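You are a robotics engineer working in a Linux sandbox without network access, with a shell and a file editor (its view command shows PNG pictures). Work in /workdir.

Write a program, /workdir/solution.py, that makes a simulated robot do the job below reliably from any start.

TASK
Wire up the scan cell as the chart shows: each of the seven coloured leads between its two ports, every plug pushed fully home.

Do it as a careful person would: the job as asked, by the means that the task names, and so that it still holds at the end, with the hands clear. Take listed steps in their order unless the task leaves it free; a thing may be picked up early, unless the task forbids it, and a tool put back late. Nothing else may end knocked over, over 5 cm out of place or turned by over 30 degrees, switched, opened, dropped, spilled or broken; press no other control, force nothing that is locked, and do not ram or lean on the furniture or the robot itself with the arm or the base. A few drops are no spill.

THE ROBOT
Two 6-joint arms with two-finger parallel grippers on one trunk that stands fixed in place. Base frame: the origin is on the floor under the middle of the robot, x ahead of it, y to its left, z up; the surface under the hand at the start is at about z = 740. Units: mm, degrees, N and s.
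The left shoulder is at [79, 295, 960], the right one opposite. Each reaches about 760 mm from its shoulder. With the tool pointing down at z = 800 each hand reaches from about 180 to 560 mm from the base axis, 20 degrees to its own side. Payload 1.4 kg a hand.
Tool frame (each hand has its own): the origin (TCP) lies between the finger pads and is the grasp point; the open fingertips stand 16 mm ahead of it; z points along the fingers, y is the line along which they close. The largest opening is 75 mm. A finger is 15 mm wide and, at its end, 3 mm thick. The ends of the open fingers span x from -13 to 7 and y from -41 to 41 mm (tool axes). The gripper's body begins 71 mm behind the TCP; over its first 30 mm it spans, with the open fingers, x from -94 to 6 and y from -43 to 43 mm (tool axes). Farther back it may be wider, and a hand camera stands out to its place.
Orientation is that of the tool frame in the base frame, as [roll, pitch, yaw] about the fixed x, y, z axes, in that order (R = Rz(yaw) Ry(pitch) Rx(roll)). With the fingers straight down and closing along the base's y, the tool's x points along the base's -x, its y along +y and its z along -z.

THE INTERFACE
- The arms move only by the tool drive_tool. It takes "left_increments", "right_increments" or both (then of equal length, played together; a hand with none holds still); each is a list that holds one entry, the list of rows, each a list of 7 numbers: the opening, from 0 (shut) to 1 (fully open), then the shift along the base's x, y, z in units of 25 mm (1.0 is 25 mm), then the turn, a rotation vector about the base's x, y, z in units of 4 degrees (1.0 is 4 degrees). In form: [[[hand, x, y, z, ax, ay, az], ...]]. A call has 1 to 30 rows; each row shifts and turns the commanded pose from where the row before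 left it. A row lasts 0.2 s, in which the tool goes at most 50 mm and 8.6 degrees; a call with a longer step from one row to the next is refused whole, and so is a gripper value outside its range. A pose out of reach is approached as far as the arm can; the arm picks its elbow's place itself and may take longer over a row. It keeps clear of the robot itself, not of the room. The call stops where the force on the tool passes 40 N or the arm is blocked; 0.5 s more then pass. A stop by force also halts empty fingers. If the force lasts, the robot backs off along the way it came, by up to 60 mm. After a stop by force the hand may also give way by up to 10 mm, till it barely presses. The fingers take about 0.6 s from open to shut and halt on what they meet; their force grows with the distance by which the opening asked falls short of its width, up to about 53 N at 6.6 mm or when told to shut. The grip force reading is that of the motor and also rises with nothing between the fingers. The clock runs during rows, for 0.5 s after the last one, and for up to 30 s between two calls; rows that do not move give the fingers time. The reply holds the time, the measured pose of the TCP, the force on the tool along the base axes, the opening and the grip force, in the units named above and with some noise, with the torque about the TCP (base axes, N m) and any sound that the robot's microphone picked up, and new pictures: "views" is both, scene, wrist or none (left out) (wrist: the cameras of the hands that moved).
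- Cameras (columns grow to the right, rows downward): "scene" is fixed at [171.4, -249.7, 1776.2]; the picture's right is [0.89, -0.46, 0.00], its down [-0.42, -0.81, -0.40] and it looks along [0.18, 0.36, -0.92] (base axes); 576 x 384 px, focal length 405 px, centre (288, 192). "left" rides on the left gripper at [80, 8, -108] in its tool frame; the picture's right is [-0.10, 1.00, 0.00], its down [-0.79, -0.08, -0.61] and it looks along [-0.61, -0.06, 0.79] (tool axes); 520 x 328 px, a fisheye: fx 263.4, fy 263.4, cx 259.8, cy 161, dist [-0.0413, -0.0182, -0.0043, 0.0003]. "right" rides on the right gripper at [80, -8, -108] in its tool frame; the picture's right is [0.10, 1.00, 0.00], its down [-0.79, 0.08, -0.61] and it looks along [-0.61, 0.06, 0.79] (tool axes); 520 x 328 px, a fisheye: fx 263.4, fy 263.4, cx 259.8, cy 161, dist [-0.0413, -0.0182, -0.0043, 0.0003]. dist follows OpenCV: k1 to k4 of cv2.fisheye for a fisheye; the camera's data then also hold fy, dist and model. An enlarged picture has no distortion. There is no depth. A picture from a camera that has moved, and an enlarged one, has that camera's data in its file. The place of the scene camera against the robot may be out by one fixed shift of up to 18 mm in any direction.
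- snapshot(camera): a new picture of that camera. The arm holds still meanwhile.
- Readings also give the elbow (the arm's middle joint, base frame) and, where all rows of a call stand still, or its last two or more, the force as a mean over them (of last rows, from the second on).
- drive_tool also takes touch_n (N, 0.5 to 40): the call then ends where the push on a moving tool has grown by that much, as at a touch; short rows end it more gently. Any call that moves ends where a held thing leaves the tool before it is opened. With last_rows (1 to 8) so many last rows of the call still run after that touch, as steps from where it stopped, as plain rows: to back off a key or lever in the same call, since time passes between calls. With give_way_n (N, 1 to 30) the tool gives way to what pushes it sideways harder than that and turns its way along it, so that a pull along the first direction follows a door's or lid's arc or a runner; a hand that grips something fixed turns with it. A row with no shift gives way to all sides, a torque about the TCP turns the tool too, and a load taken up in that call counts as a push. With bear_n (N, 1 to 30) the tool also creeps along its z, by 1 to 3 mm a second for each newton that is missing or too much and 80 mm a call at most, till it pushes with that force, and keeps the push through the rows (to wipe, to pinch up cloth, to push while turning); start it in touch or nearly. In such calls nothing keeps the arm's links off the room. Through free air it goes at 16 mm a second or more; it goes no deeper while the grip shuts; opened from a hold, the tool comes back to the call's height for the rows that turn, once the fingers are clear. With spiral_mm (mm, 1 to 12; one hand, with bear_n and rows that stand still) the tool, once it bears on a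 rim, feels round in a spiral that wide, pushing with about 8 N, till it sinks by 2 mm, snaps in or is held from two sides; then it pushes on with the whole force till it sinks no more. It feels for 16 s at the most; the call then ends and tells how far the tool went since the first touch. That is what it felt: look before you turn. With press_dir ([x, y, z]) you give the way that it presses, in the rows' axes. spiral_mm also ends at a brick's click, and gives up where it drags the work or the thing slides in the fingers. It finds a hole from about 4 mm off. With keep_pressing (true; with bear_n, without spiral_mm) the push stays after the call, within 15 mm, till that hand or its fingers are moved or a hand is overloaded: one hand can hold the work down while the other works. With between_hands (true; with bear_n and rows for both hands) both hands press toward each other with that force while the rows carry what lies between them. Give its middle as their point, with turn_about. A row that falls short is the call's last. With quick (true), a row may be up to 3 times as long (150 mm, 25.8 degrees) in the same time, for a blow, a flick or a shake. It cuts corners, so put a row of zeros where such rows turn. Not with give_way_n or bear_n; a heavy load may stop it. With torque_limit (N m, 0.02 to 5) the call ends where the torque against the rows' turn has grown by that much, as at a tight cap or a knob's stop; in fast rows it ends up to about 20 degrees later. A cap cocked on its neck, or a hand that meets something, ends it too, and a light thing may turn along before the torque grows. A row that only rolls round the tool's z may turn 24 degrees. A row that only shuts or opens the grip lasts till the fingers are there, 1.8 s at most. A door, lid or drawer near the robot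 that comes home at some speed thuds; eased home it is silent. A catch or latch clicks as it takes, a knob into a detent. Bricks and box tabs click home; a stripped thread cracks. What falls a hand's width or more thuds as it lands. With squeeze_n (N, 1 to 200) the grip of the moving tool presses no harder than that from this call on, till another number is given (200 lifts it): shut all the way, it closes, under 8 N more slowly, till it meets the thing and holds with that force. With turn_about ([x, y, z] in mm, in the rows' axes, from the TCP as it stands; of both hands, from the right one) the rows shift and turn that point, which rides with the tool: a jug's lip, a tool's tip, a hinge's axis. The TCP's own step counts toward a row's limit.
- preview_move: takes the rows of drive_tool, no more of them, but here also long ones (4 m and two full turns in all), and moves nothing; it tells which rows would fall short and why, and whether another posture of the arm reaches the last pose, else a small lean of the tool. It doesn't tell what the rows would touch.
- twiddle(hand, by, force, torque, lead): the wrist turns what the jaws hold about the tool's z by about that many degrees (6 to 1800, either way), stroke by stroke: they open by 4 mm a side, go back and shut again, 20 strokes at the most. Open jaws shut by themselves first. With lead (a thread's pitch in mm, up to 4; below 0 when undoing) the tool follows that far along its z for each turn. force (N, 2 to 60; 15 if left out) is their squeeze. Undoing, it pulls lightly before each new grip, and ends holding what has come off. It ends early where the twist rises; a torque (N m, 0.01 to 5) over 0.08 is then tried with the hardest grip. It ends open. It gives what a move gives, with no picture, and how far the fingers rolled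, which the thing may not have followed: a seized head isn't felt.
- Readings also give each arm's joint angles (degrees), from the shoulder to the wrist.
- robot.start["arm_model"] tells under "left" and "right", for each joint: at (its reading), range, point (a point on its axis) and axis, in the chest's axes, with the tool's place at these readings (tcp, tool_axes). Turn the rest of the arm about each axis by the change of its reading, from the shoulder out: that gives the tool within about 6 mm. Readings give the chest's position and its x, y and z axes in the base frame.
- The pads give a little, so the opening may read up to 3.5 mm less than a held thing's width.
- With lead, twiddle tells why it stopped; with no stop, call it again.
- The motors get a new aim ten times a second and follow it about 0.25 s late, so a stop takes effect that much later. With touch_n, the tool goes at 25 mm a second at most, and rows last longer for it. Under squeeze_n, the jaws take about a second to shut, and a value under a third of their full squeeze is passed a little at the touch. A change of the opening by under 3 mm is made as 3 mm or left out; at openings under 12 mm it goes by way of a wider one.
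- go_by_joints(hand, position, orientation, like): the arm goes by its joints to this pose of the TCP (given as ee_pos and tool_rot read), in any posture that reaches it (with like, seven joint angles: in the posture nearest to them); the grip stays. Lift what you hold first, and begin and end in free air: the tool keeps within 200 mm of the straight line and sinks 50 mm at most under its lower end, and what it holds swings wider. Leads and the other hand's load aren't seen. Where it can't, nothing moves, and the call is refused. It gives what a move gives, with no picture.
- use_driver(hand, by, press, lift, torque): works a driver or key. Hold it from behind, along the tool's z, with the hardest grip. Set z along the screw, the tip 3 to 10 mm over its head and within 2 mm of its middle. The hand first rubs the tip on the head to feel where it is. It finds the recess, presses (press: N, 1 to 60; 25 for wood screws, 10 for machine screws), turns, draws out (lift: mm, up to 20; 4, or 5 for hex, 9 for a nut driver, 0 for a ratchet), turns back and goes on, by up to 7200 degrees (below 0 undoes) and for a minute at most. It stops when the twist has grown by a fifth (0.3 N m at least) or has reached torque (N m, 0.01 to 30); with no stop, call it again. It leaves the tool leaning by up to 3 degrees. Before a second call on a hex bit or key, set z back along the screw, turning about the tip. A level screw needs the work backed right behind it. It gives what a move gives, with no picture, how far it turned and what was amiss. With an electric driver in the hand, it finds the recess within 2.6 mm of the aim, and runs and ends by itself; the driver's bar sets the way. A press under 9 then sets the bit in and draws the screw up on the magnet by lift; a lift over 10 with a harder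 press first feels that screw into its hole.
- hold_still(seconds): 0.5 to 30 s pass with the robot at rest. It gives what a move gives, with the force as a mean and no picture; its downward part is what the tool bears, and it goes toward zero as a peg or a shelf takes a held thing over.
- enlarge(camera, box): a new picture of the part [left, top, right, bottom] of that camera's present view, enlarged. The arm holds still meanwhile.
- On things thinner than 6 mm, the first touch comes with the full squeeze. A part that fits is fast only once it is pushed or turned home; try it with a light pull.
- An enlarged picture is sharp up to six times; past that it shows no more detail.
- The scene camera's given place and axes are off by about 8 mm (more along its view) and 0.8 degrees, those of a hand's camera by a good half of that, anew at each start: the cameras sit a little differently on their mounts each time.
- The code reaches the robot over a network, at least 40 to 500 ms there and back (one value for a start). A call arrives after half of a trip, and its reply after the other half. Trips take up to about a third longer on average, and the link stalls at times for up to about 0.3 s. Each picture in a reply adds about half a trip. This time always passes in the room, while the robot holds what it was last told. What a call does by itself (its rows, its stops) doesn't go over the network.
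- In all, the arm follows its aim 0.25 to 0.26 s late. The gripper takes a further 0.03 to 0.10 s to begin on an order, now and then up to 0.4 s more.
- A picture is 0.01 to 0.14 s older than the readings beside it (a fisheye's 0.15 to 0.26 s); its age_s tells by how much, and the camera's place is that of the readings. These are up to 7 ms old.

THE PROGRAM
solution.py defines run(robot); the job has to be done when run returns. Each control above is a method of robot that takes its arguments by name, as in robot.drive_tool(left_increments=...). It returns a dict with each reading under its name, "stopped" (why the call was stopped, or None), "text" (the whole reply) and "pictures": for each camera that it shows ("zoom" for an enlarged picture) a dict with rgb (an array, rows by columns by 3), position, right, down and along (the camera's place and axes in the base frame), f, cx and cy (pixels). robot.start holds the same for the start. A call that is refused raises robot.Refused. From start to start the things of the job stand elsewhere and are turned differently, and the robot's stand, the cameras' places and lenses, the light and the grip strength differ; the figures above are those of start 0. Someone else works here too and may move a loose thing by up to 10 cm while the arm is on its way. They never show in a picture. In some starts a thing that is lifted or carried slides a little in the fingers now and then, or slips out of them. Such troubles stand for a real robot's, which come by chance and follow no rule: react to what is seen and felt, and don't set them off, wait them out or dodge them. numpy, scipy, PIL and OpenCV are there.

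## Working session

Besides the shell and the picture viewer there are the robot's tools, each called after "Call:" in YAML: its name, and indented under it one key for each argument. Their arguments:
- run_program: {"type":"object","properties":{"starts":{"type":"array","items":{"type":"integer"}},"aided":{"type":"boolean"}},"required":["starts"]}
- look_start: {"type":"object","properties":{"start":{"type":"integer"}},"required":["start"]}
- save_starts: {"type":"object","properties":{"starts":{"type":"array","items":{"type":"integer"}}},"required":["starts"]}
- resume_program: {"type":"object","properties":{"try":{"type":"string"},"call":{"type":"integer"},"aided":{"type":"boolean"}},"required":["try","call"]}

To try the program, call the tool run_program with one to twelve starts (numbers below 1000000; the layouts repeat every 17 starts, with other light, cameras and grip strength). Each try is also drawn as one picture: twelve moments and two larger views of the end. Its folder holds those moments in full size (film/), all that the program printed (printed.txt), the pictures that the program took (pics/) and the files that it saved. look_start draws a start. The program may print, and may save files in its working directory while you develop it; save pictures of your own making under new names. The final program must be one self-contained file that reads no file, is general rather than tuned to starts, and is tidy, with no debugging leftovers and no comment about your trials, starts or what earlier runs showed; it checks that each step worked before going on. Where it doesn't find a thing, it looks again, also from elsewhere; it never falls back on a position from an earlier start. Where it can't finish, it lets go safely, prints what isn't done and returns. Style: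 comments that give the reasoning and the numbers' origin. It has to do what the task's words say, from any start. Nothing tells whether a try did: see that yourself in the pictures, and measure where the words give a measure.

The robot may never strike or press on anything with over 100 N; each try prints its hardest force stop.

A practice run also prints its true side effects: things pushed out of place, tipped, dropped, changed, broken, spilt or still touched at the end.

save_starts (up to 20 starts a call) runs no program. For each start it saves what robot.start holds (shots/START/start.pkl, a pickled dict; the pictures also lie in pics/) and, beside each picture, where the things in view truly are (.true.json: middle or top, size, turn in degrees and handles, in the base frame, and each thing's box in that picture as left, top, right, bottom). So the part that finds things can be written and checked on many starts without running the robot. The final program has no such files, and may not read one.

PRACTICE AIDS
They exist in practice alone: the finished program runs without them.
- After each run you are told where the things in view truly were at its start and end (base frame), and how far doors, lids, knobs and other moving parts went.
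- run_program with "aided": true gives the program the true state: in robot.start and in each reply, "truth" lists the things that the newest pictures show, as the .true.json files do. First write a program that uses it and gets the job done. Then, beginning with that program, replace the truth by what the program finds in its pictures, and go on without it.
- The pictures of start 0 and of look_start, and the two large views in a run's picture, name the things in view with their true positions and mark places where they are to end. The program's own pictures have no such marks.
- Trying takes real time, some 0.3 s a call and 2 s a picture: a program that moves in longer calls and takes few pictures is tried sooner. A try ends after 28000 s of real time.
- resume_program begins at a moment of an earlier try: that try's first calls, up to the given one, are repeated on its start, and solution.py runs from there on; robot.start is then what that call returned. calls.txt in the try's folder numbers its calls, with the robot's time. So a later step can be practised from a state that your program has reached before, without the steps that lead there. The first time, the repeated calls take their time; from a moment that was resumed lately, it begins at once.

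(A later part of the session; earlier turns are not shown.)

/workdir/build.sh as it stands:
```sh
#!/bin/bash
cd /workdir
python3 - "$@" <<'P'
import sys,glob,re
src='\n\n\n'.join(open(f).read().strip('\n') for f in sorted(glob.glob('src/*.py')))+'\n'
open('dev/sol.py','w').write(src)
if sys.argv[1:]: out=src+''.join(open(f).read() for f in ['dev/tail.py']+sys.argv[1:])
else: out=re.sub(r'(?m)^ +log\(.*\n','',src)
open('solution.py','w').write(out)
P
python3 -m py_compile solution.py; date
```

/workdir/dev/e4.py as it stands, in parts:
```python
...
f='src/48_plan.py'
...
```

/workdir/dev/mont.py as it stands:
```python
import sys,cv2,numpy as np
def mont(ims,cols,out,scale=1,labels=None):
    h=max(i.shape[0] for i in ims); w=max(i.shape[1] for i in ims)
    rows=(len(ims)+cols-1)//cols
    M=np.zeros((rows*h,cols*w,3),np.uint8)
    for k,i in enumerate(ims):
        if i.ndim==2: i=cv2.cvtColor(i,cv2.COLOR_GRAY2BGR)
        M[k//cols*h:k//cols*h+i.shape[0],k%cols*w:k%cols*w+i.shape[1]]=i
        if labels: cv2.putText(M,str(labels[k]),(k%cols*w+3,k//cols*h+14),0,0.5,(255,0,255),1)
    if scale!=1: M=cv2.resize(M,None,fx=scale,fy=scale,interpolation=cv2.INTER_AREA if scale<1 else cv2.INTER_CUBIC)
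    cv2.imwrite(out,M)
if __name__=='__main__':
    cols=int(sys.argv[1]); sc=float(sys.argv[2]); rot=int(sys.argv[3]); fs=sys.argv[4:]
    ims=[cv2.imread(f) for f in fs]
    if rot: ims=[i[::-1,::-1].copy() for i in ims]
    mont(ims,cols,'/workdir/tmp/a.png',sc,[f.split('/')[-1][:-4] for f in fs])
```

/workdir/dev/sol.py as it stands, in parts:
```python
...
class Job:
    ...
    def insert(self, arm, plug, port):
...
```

View /workdir/runs/024_start54/film.png

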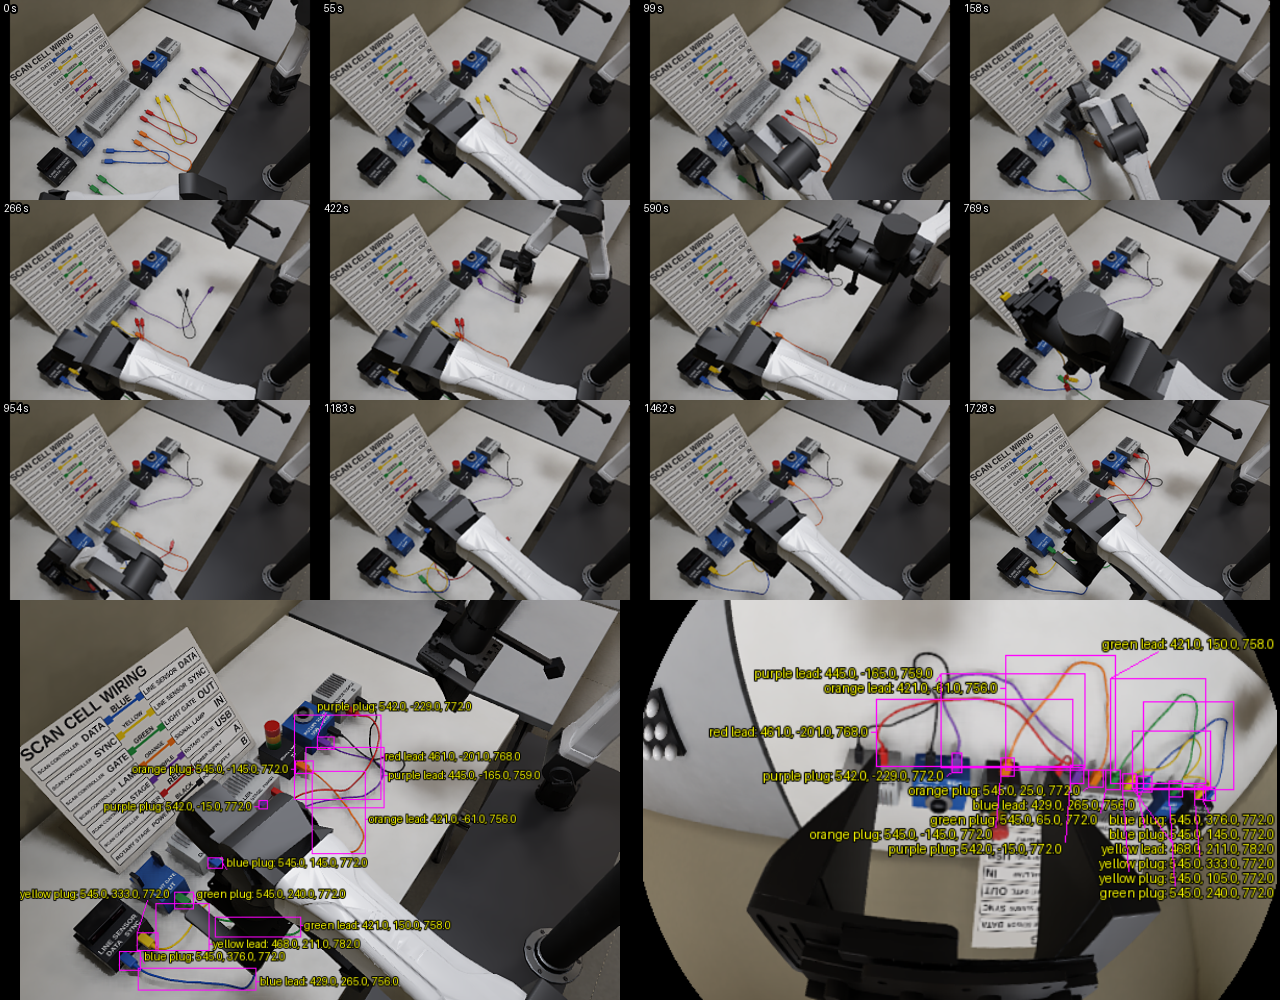

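```bash
cd /workdir && cat > dev/fin.py <<'P'
import sys,glob,cv2,numpy as np
sys.path.insert(0,'/workdir/dev')
from mont import mont
out=sys.argv[1]; idx=[int(i) for i in sys.argv[2].split(',')]; sc=float(sys.argv[3])
ims=[];lab=[]
for r in sys.argv[4:]:
    fs=sorted(glob.glob(f'/workdir/runs/{r}/pics/*_zoom.png'),key=lambda f:int(f.split('/')[-1].split('_')[0]))[-8:]
    for i in idx:
        ims.append(cv2.imread(fs[i])[::-1,::-1].copy()); lab.append(r[4:]+' '+fs[i].split('/')[-1][:-9])
mont(ims,len(idx),out,sc,lab)
P
python3 dev/fin.py tmp/a.png 4,6,7 1 024_start54 024_start57 024_start58 024_start59; python3 dev/fin.py tmp/b.png 4,6,7 1 024_start60 024_start61 024_start62 024_start63; python3 dev/fin.py tmp/c.png 4,6,7 1 024_start64 024_start65 024_start66 024_start67
```

```text
(no output)
```

View /workdir/tmp/a.png

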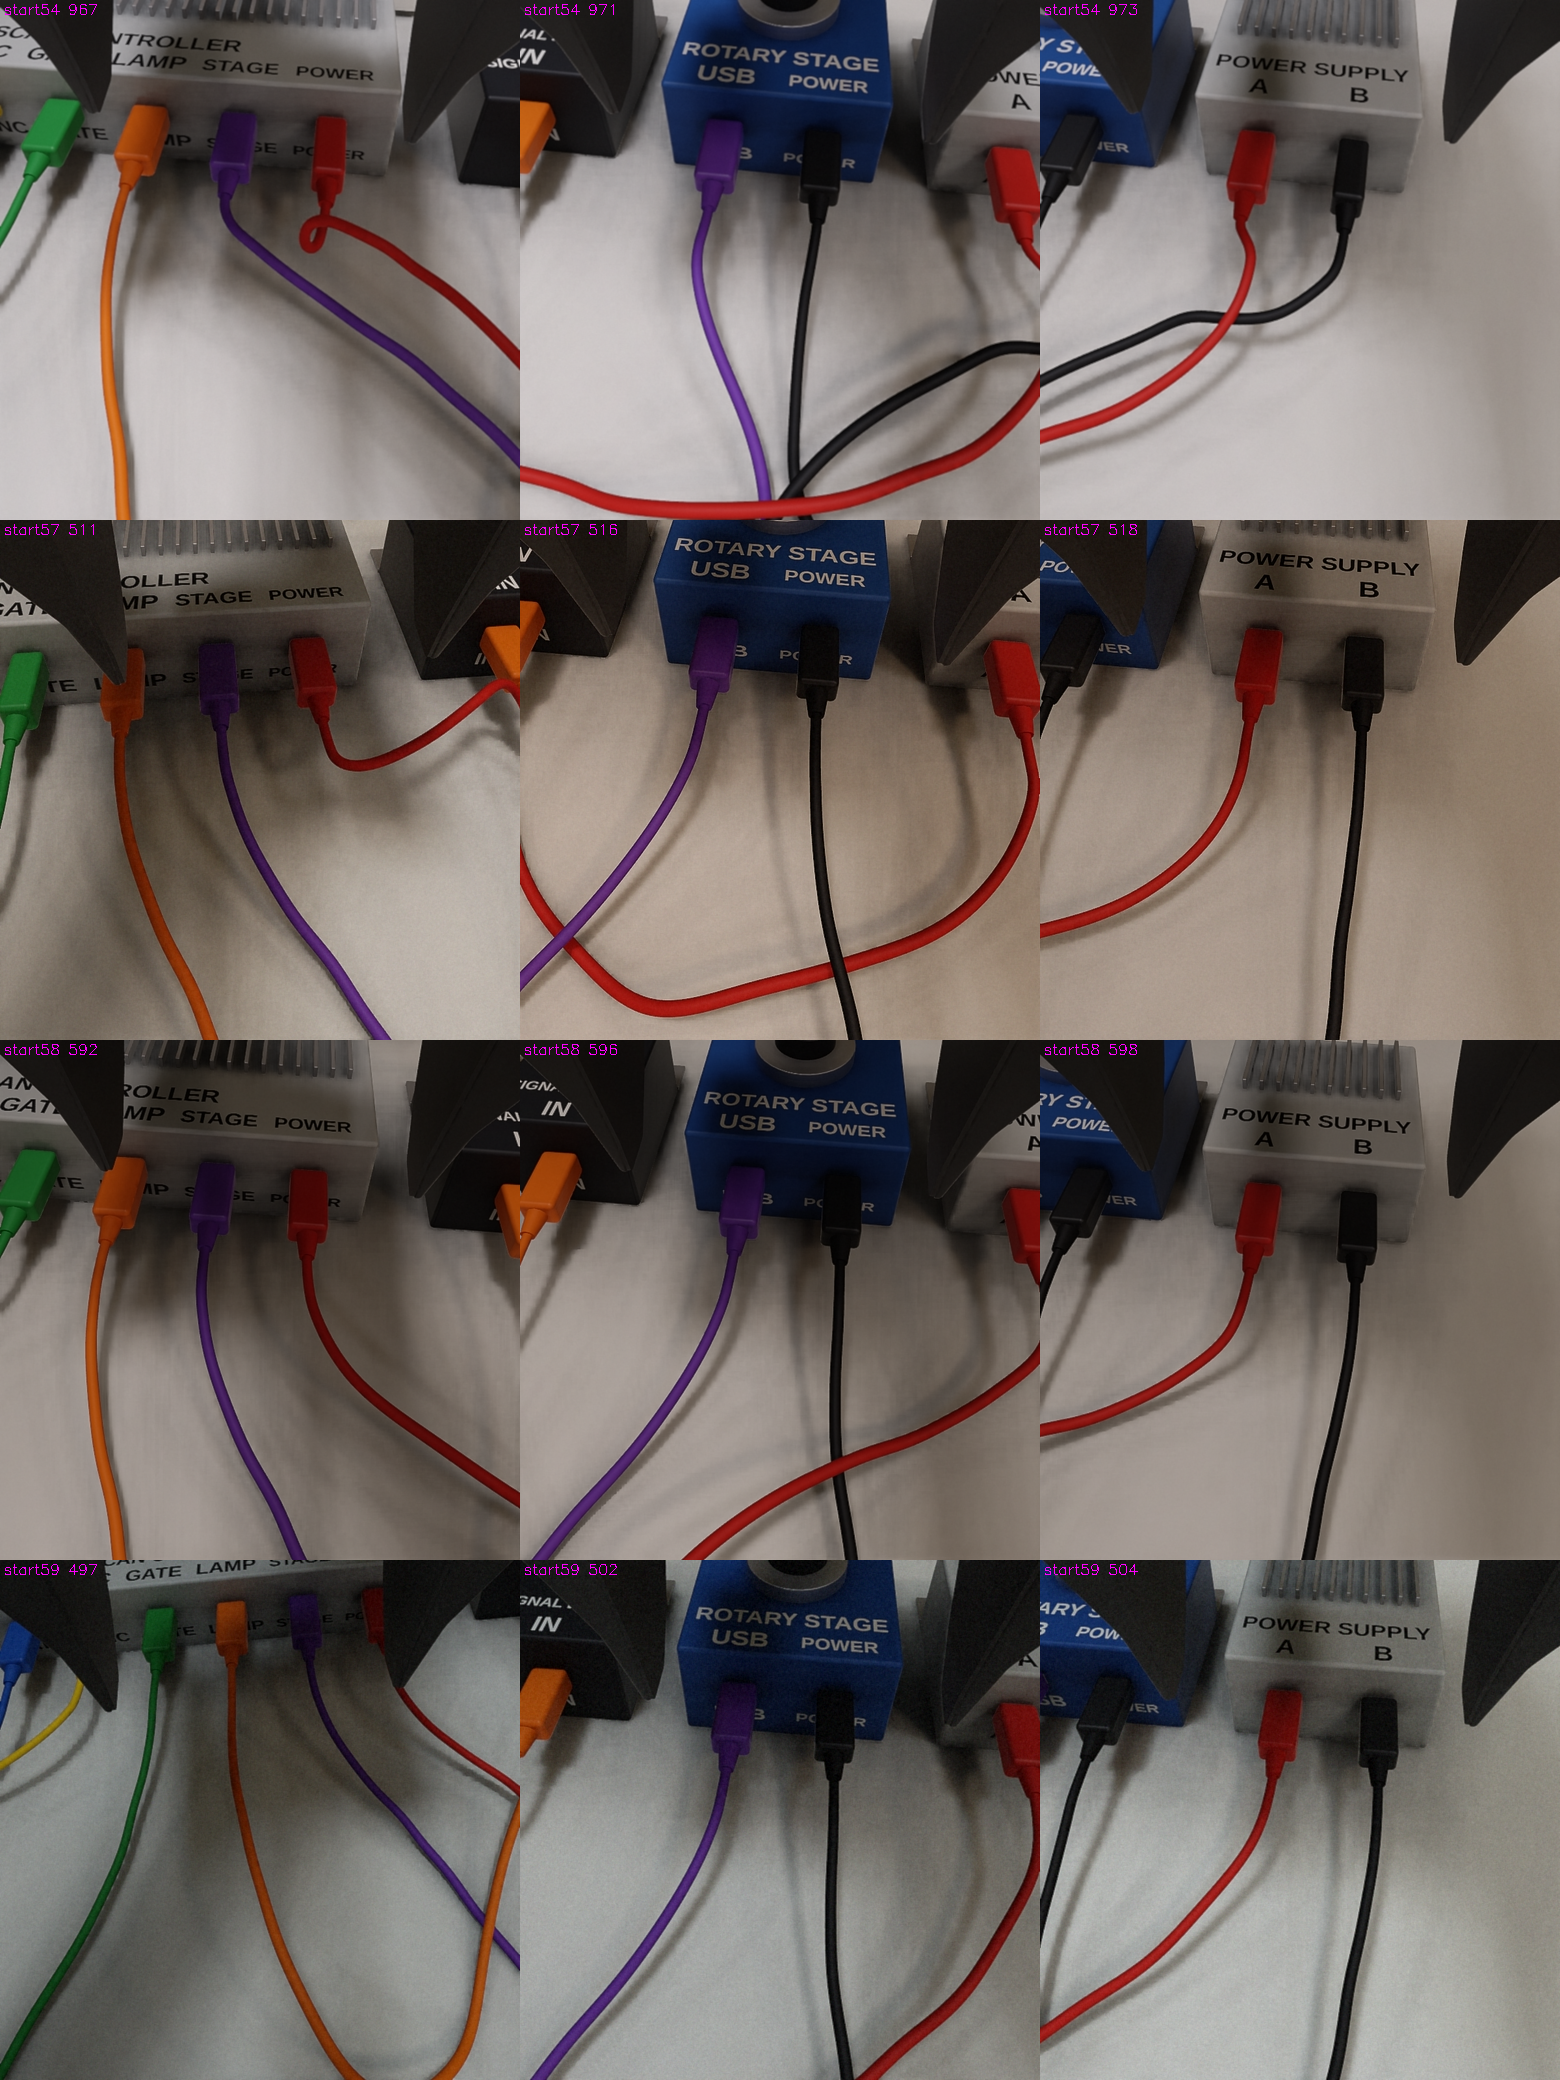

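View /workdir/tmp/b.png

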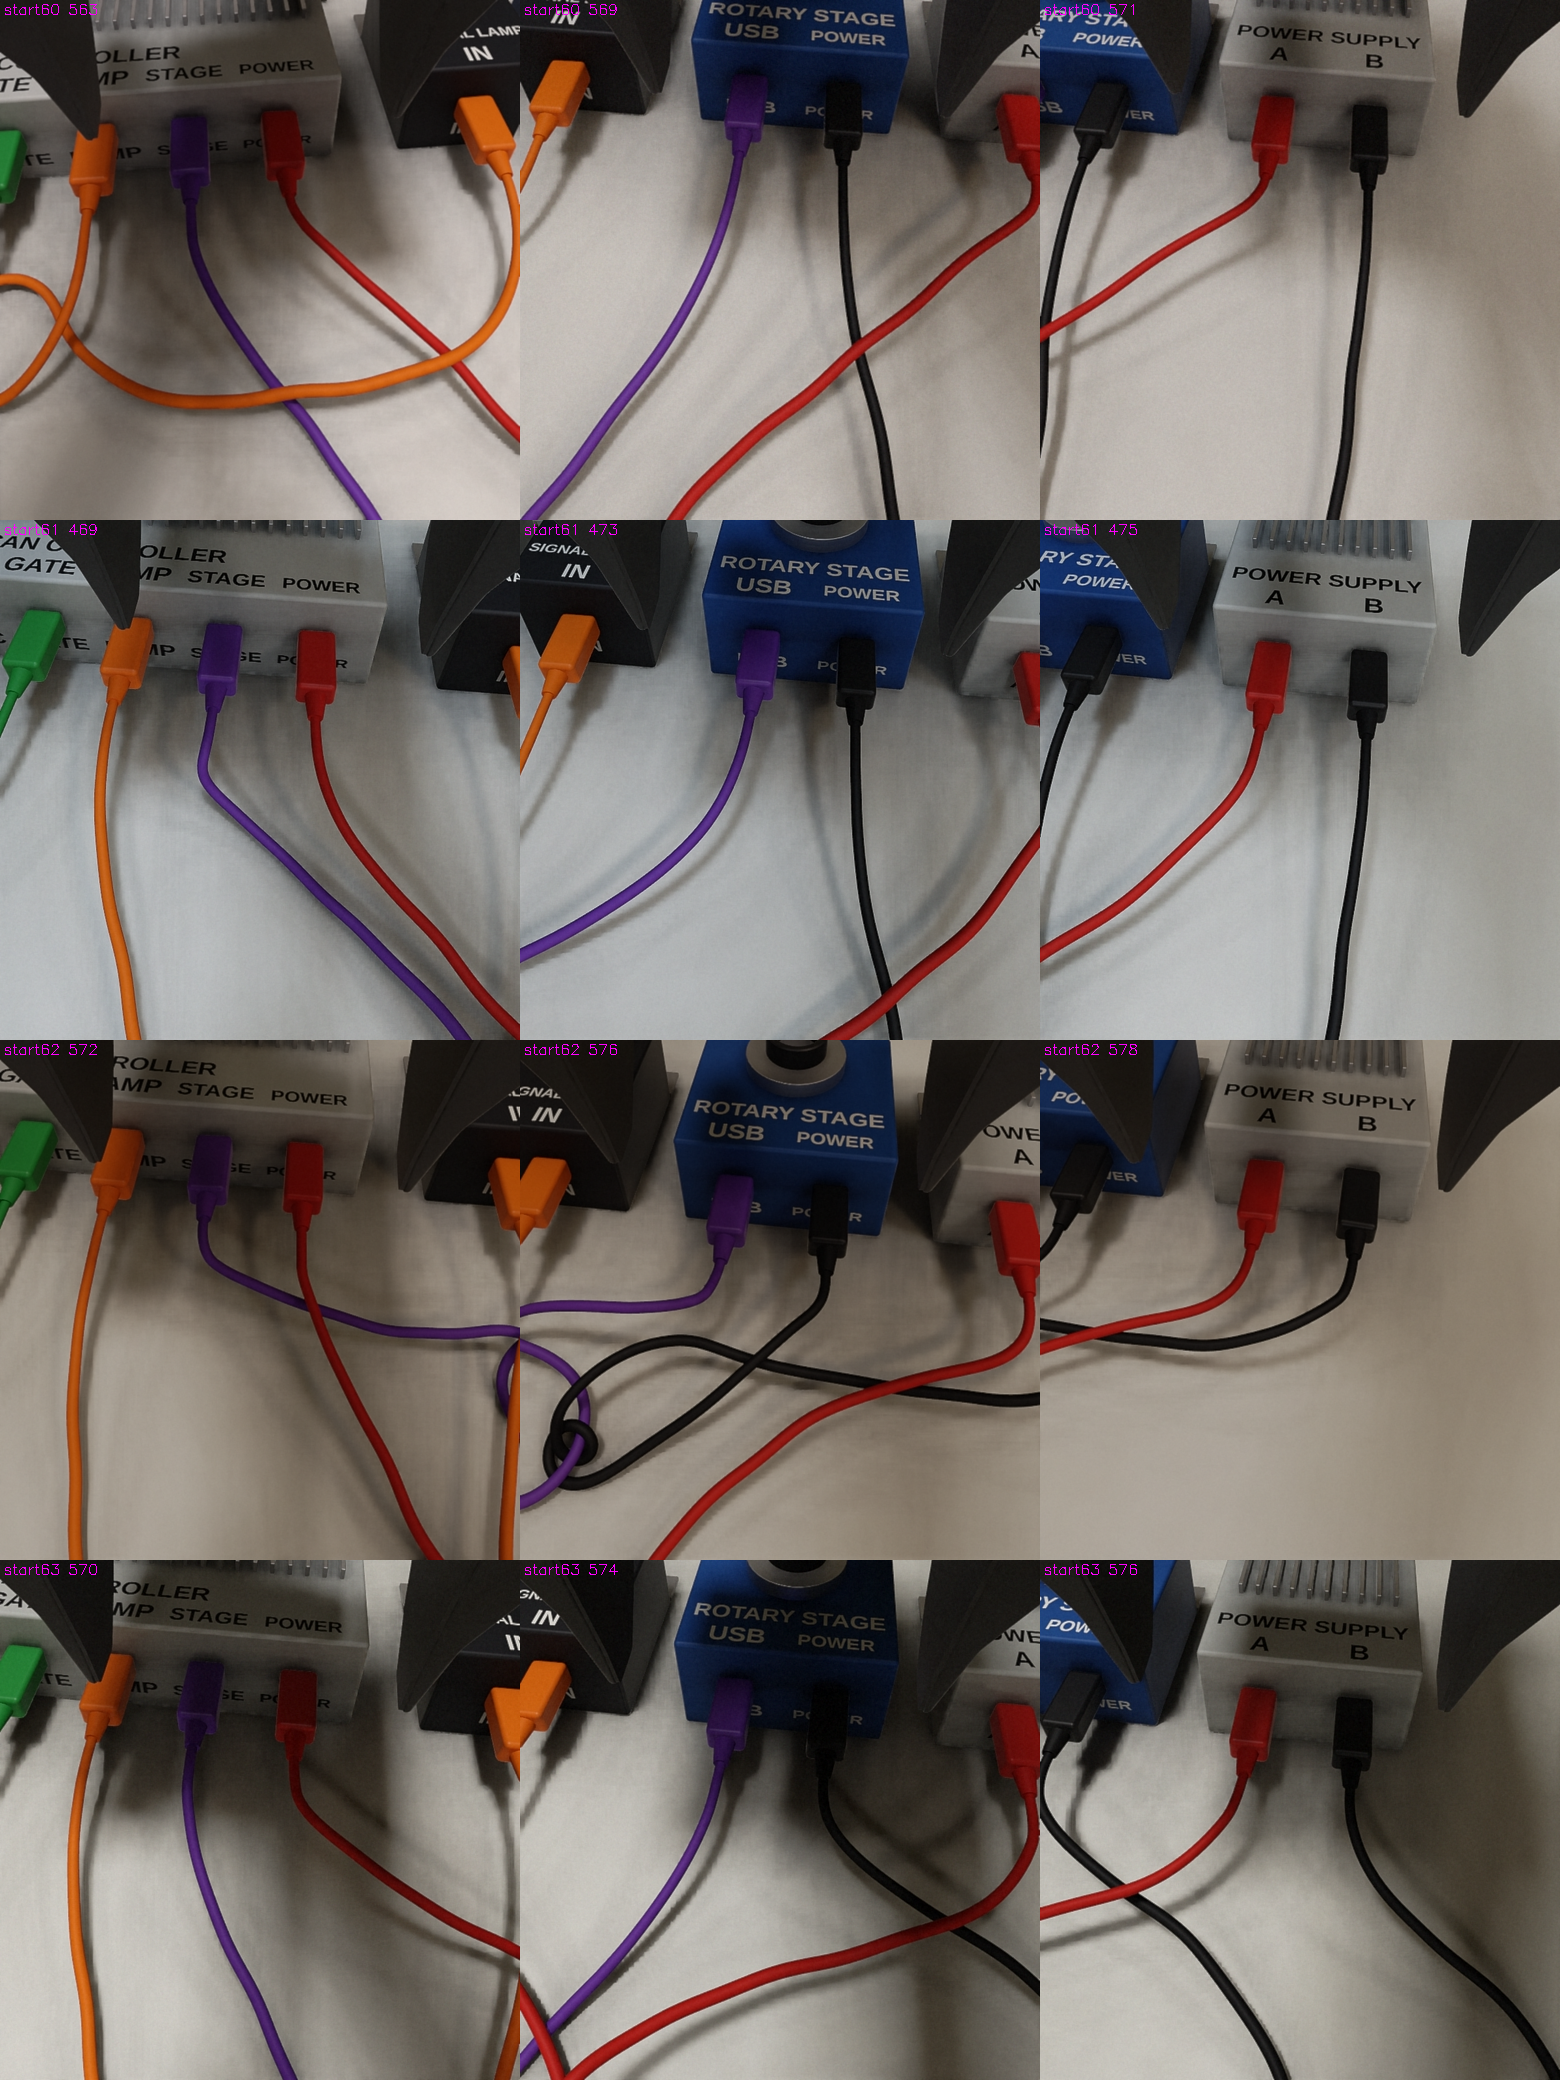

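View /workdir/tmp/c.png

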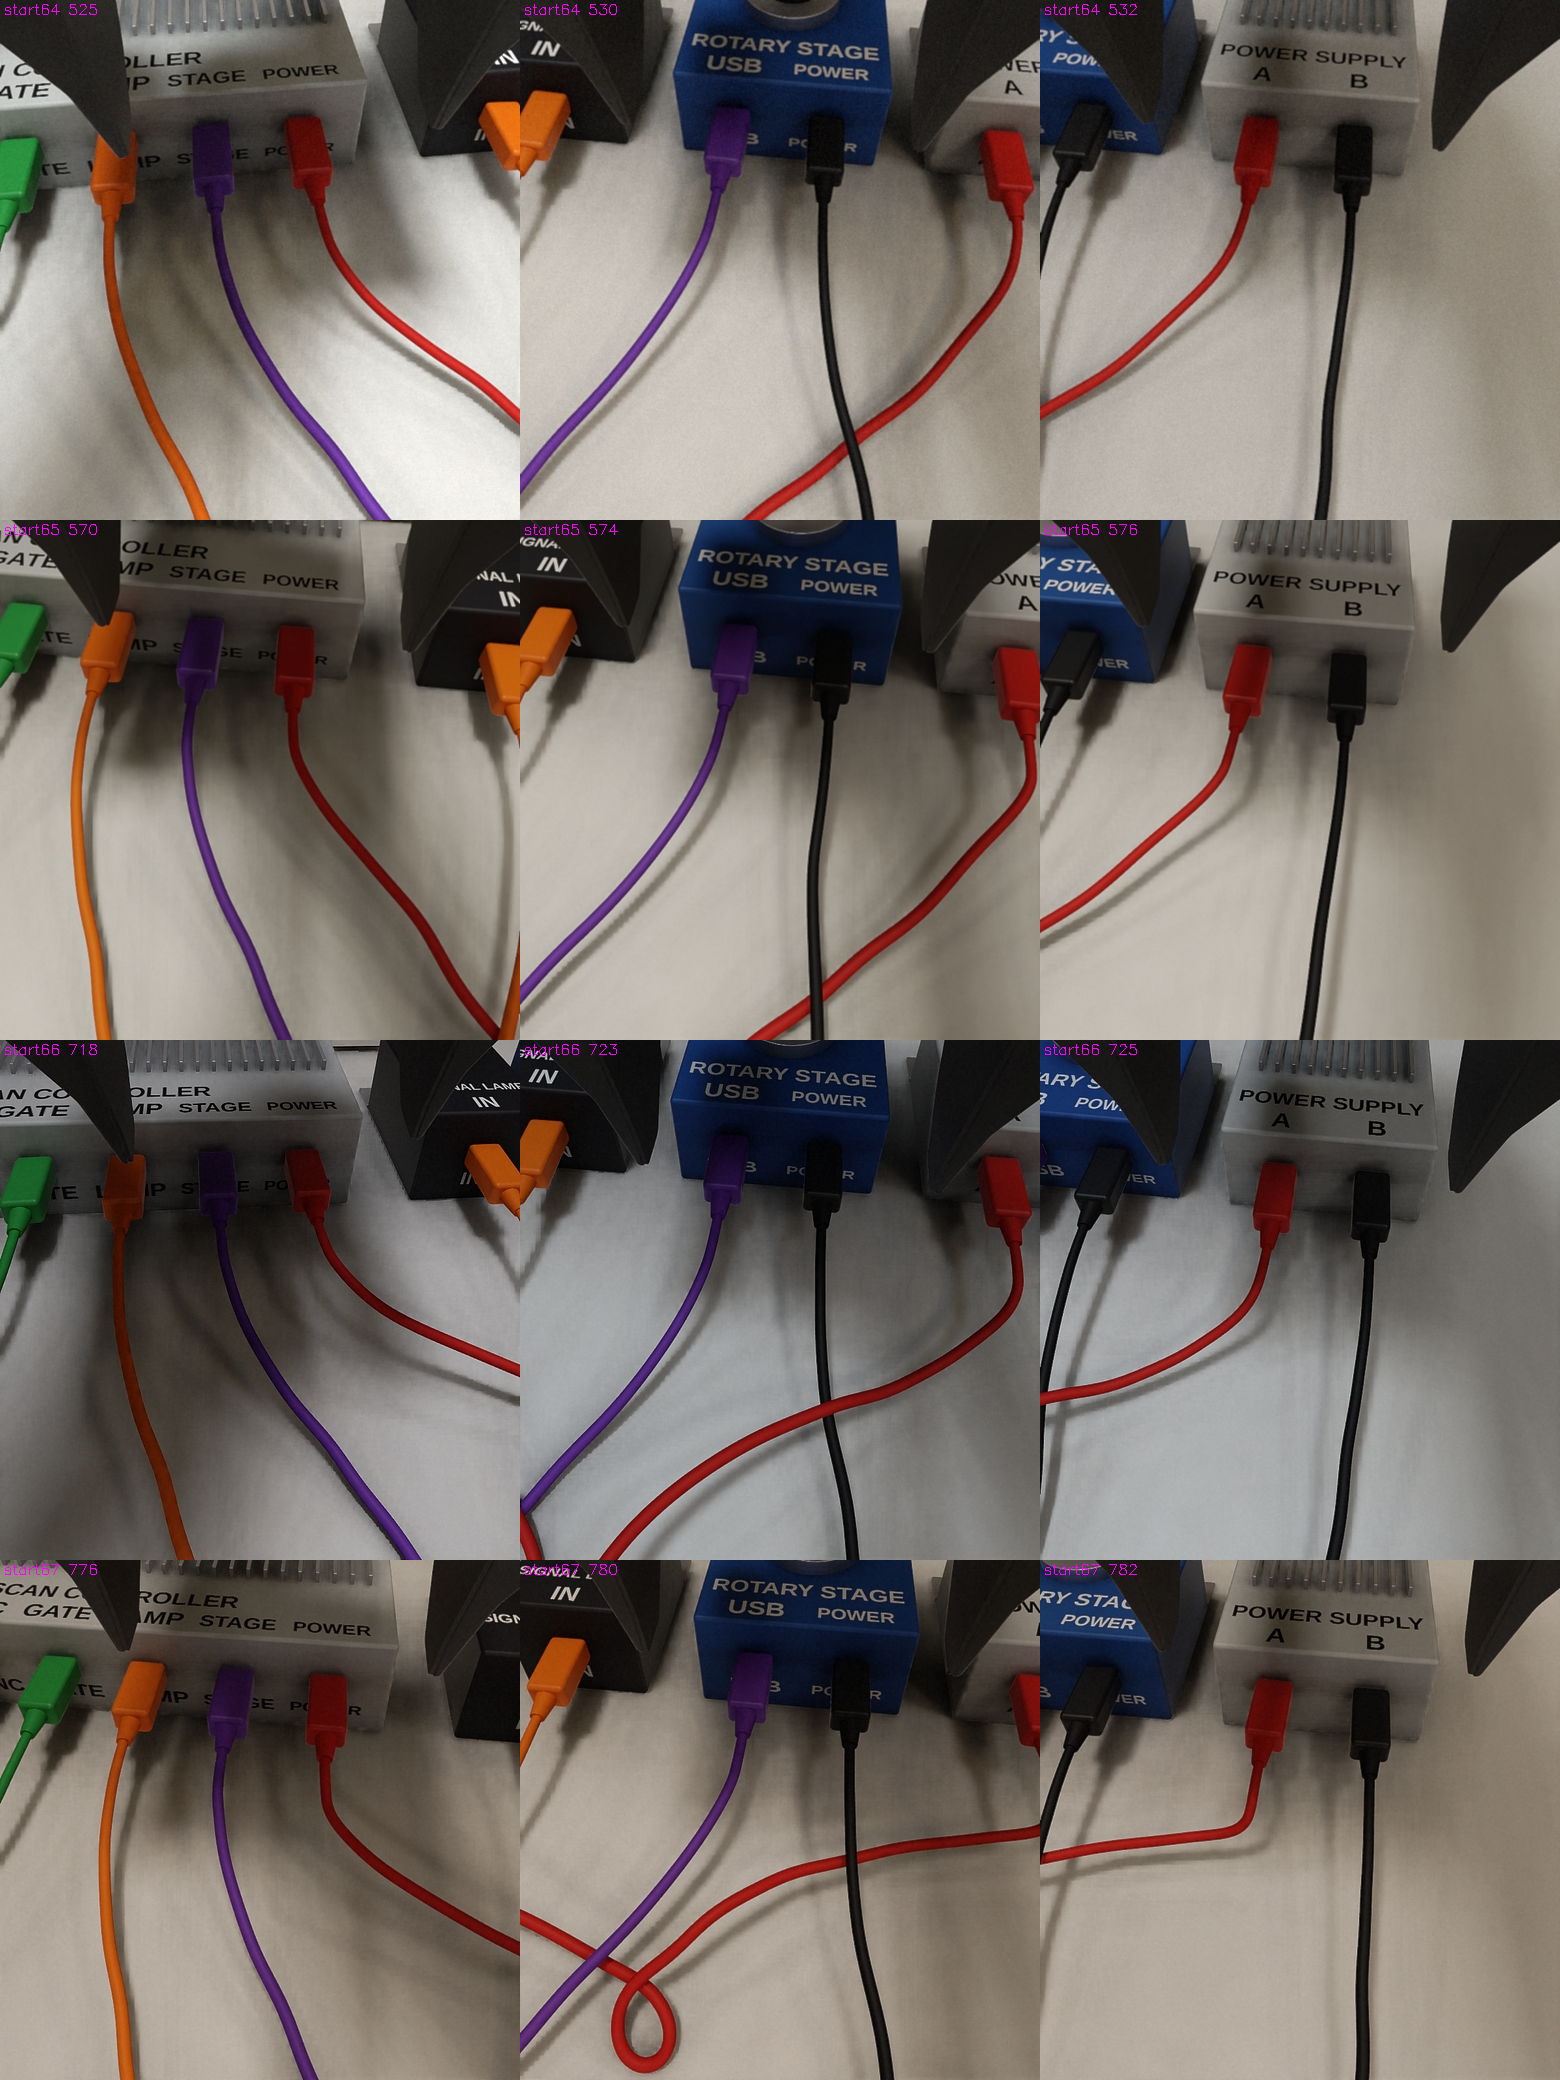

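```bash
cd /workdir; cat runs/024_*/calls.txt | awk '{$1="";$2="";print}' | sort | uniq -c | sort -rn | head; cat dev/tail.py; cat dev/none.py; cat dev/b3.sh; cat runs/024_start66/pics/718_zoom.json
```

```text
   4631   s drive_tool
   2125   s enlarge

# ======== dev tail
import pickle as _pk, time as _time, traceback as _tb
cv2.setNumThreads(1)
_F=open('out.txt','w'); _N=[0]
def log(*a):
    with np.printoptions(precision=1,suppress=True,linewidth=200,floatmode='fixed'):
        _F.write('%d '%_N[0]+' '.join('%.2f'%x if isinstance(x,(float,np.floating)) else str(x) for x in a)+'\n'); _F.flush()
_LF=open('log.pkl','wb')
def _small(r):
    r=dict(r); r['pictures']={k:{kk:vv for kk,vv in v.items() if kk!='rgb'} for k,v in (r.get('pictures') or {}).items()}; return r
class _Rec:
    def __init__(s,r): s._r=r; s.start=r.start; s.Refused=r.Refused; _pk.dump(('start',{},_small(r.start)),_LF)
    def __getattr__(s,n):
        def f(**kw):
            r=getattr(s._r,n)(**kw); _N[0]+=1; _pk.dump((n,kw,_small(r)),_LF); _LF.flush()
            ex=[l for l in r['text'].split('\n') if not l.startswith(('left_','right_','left j','right j','chest','time_s','taken','stops so far')) and 'times; it' not in l]
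            if ex: log('   !',' | '.join(ex)[:230])
            return r
        return f
_refine=refine; _FITS=[]
def refine(*a):
    f=_refine(*a); _FITS.append(f); return f
_learn=Arm.learn
def _l(self,view,image,shape,*a):
    t0=self.tool(); m0=self.mount(); _FITS.clear(); ok=_learn(self,view,image,shape,*a); f=max(_FITS,key=lambda f:f.match)
    if shape is row_shape: log('     row',self.side,ok,f.match,f.seen,'tip moved',self.tip()-apply(t0,TIP),untwist(self.tool()@inv(t0))[3:])
    else: log('   fingers',self.side,ok,f.match,f.seen,self.state[self.MOUNT])
    _pk.dump(('cal',view.n,dict(side=self.side,camera=view.camera,mount=self.mount(),width=self.width,ok=ok,row=shape is row_shape,angles=self.angles,read=self.read,tool=self.tool(),state=self.state,fit=tuple(f))),_LF)
    return ok
Arm.learn=_l
_look=Arm.look
def _lk(self,box):
    v=_look(self,box); v.n=_N[0]
    _pk.dump(('look',_N[0],dict(side=self.side,camera=v.camera,mount=self.mount(),width=self.width)),_LF); return v
Arm.look=_lk
_fp=fit_held
def fit_held(view,colour,expected,roll):
    p=_fp(view,colour,expected,roll)
    _pk.dump(('plug',view.n,dict(colour=colour,guesses=[expected],T=p.pose@roll,match=p.score,camera=view.camera,aloft=True)),_LF)
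    return p
def _wrap(cls,name,after):
    old=getattr(cls,name)
    def new(self,*a,**k):
        r=old(self,*a,**k); after(self,r,*a,**k); return r
    setattr(cls,name,new)
def _sv(j,r,arms,*a):
    log('SURVEY',len(j.seated),' '.join('%s(%.0f,%.0f,%.0f;%.0f)'%(p.colour[:3],*p.pose[:2,3],heading(p.pose),10*p.score) for p in j.loose))
    _pk.dump(('note',_N[0],dict(seated=set(j.seated),loose=[tuple(p) for p in j.loose],views=[v.n for v in j.views],states=[(a.state,a.spread) for a in arms])),_LF)
_wrap(Table,'survey',_sv)
_wrap(Job,'inspect',lambda j,r,arm,plug,*a: r and _pk.dump(('plug',j.table.views[-1].n,dict(colour=r.colour,guesses=[plug.pose],T=r.pose,match=r.score,camera=j.table.views[-1].camera)),_LF))
_wrap(Job,'pick',lambda j,r,arm,*a: log('   pick',r,arm.width))
_JOB=[]
_wrap(Job,'__init__',lambda j,r,*a: _JOB.append(j))
_wrap(Arm,'send',lambda a,r,*x: _pk.dump(('note',_N[0],dict(side=a.side,tool=a.tool(),held=_JOB[0].held)),_LF))
_run=run
def run(robot):
    try: _run(_Rec(robot))
    except Exception: log(_tb.format_exc()); print('CRASH')
    log('cpu',_time.process_time())
#!/bin/bash
for r in "$@"; do echo "== $r"; bash b2.sh $r | sed 's/ | !blocked//g; s/LIFT \[[^]]*\] \[[^]]*\] -\?1.00/L/' | grep -vE '^[0-9]+@[0-9]+ s[0-9+]+ \| [a-z]{3} [-0-9,]+ [A-Z]+ \| D [lr]( \| L)? \| OK$' | sed 's/| verify.*//' | cut -c1-230 | grep .; done
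{"position": [391.4, 51.6, 955.8], "right": [0.0945, 0.9951, -0.0304], "down": [0.6883, -0.0432, 0.7241], "along": [0.7193, -0.0893, -0.6889], "f": 565.9, "cx": 259.2, "cy": 455.1, "age_s": 0.235}
```

View /workdir/runs/024_start66/film.png

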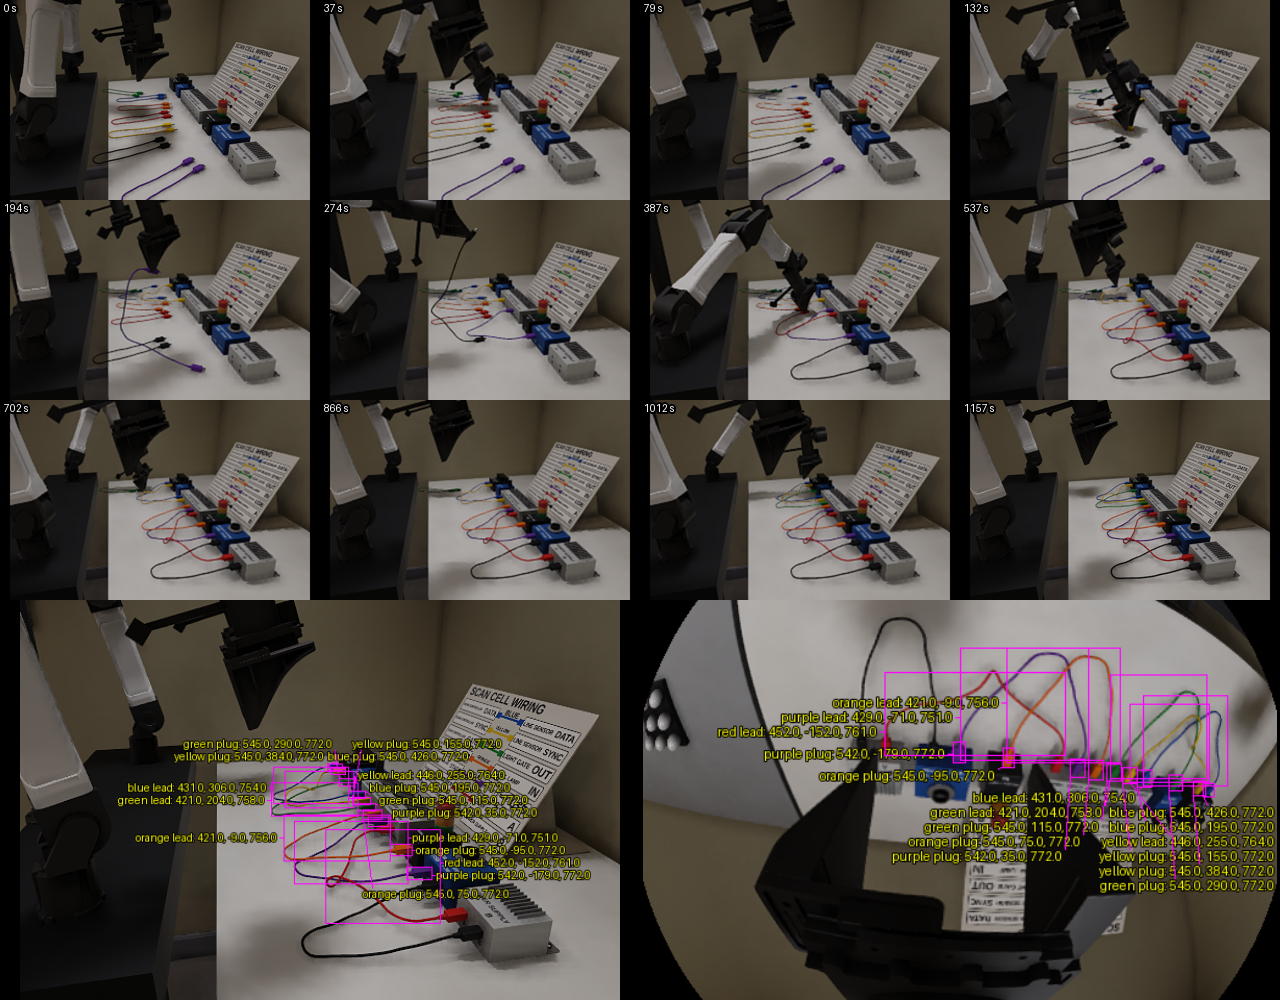

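```bash
cd /workdir && bash build.sh dev/none.py
```

```text
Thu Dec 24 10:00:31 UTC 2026
```

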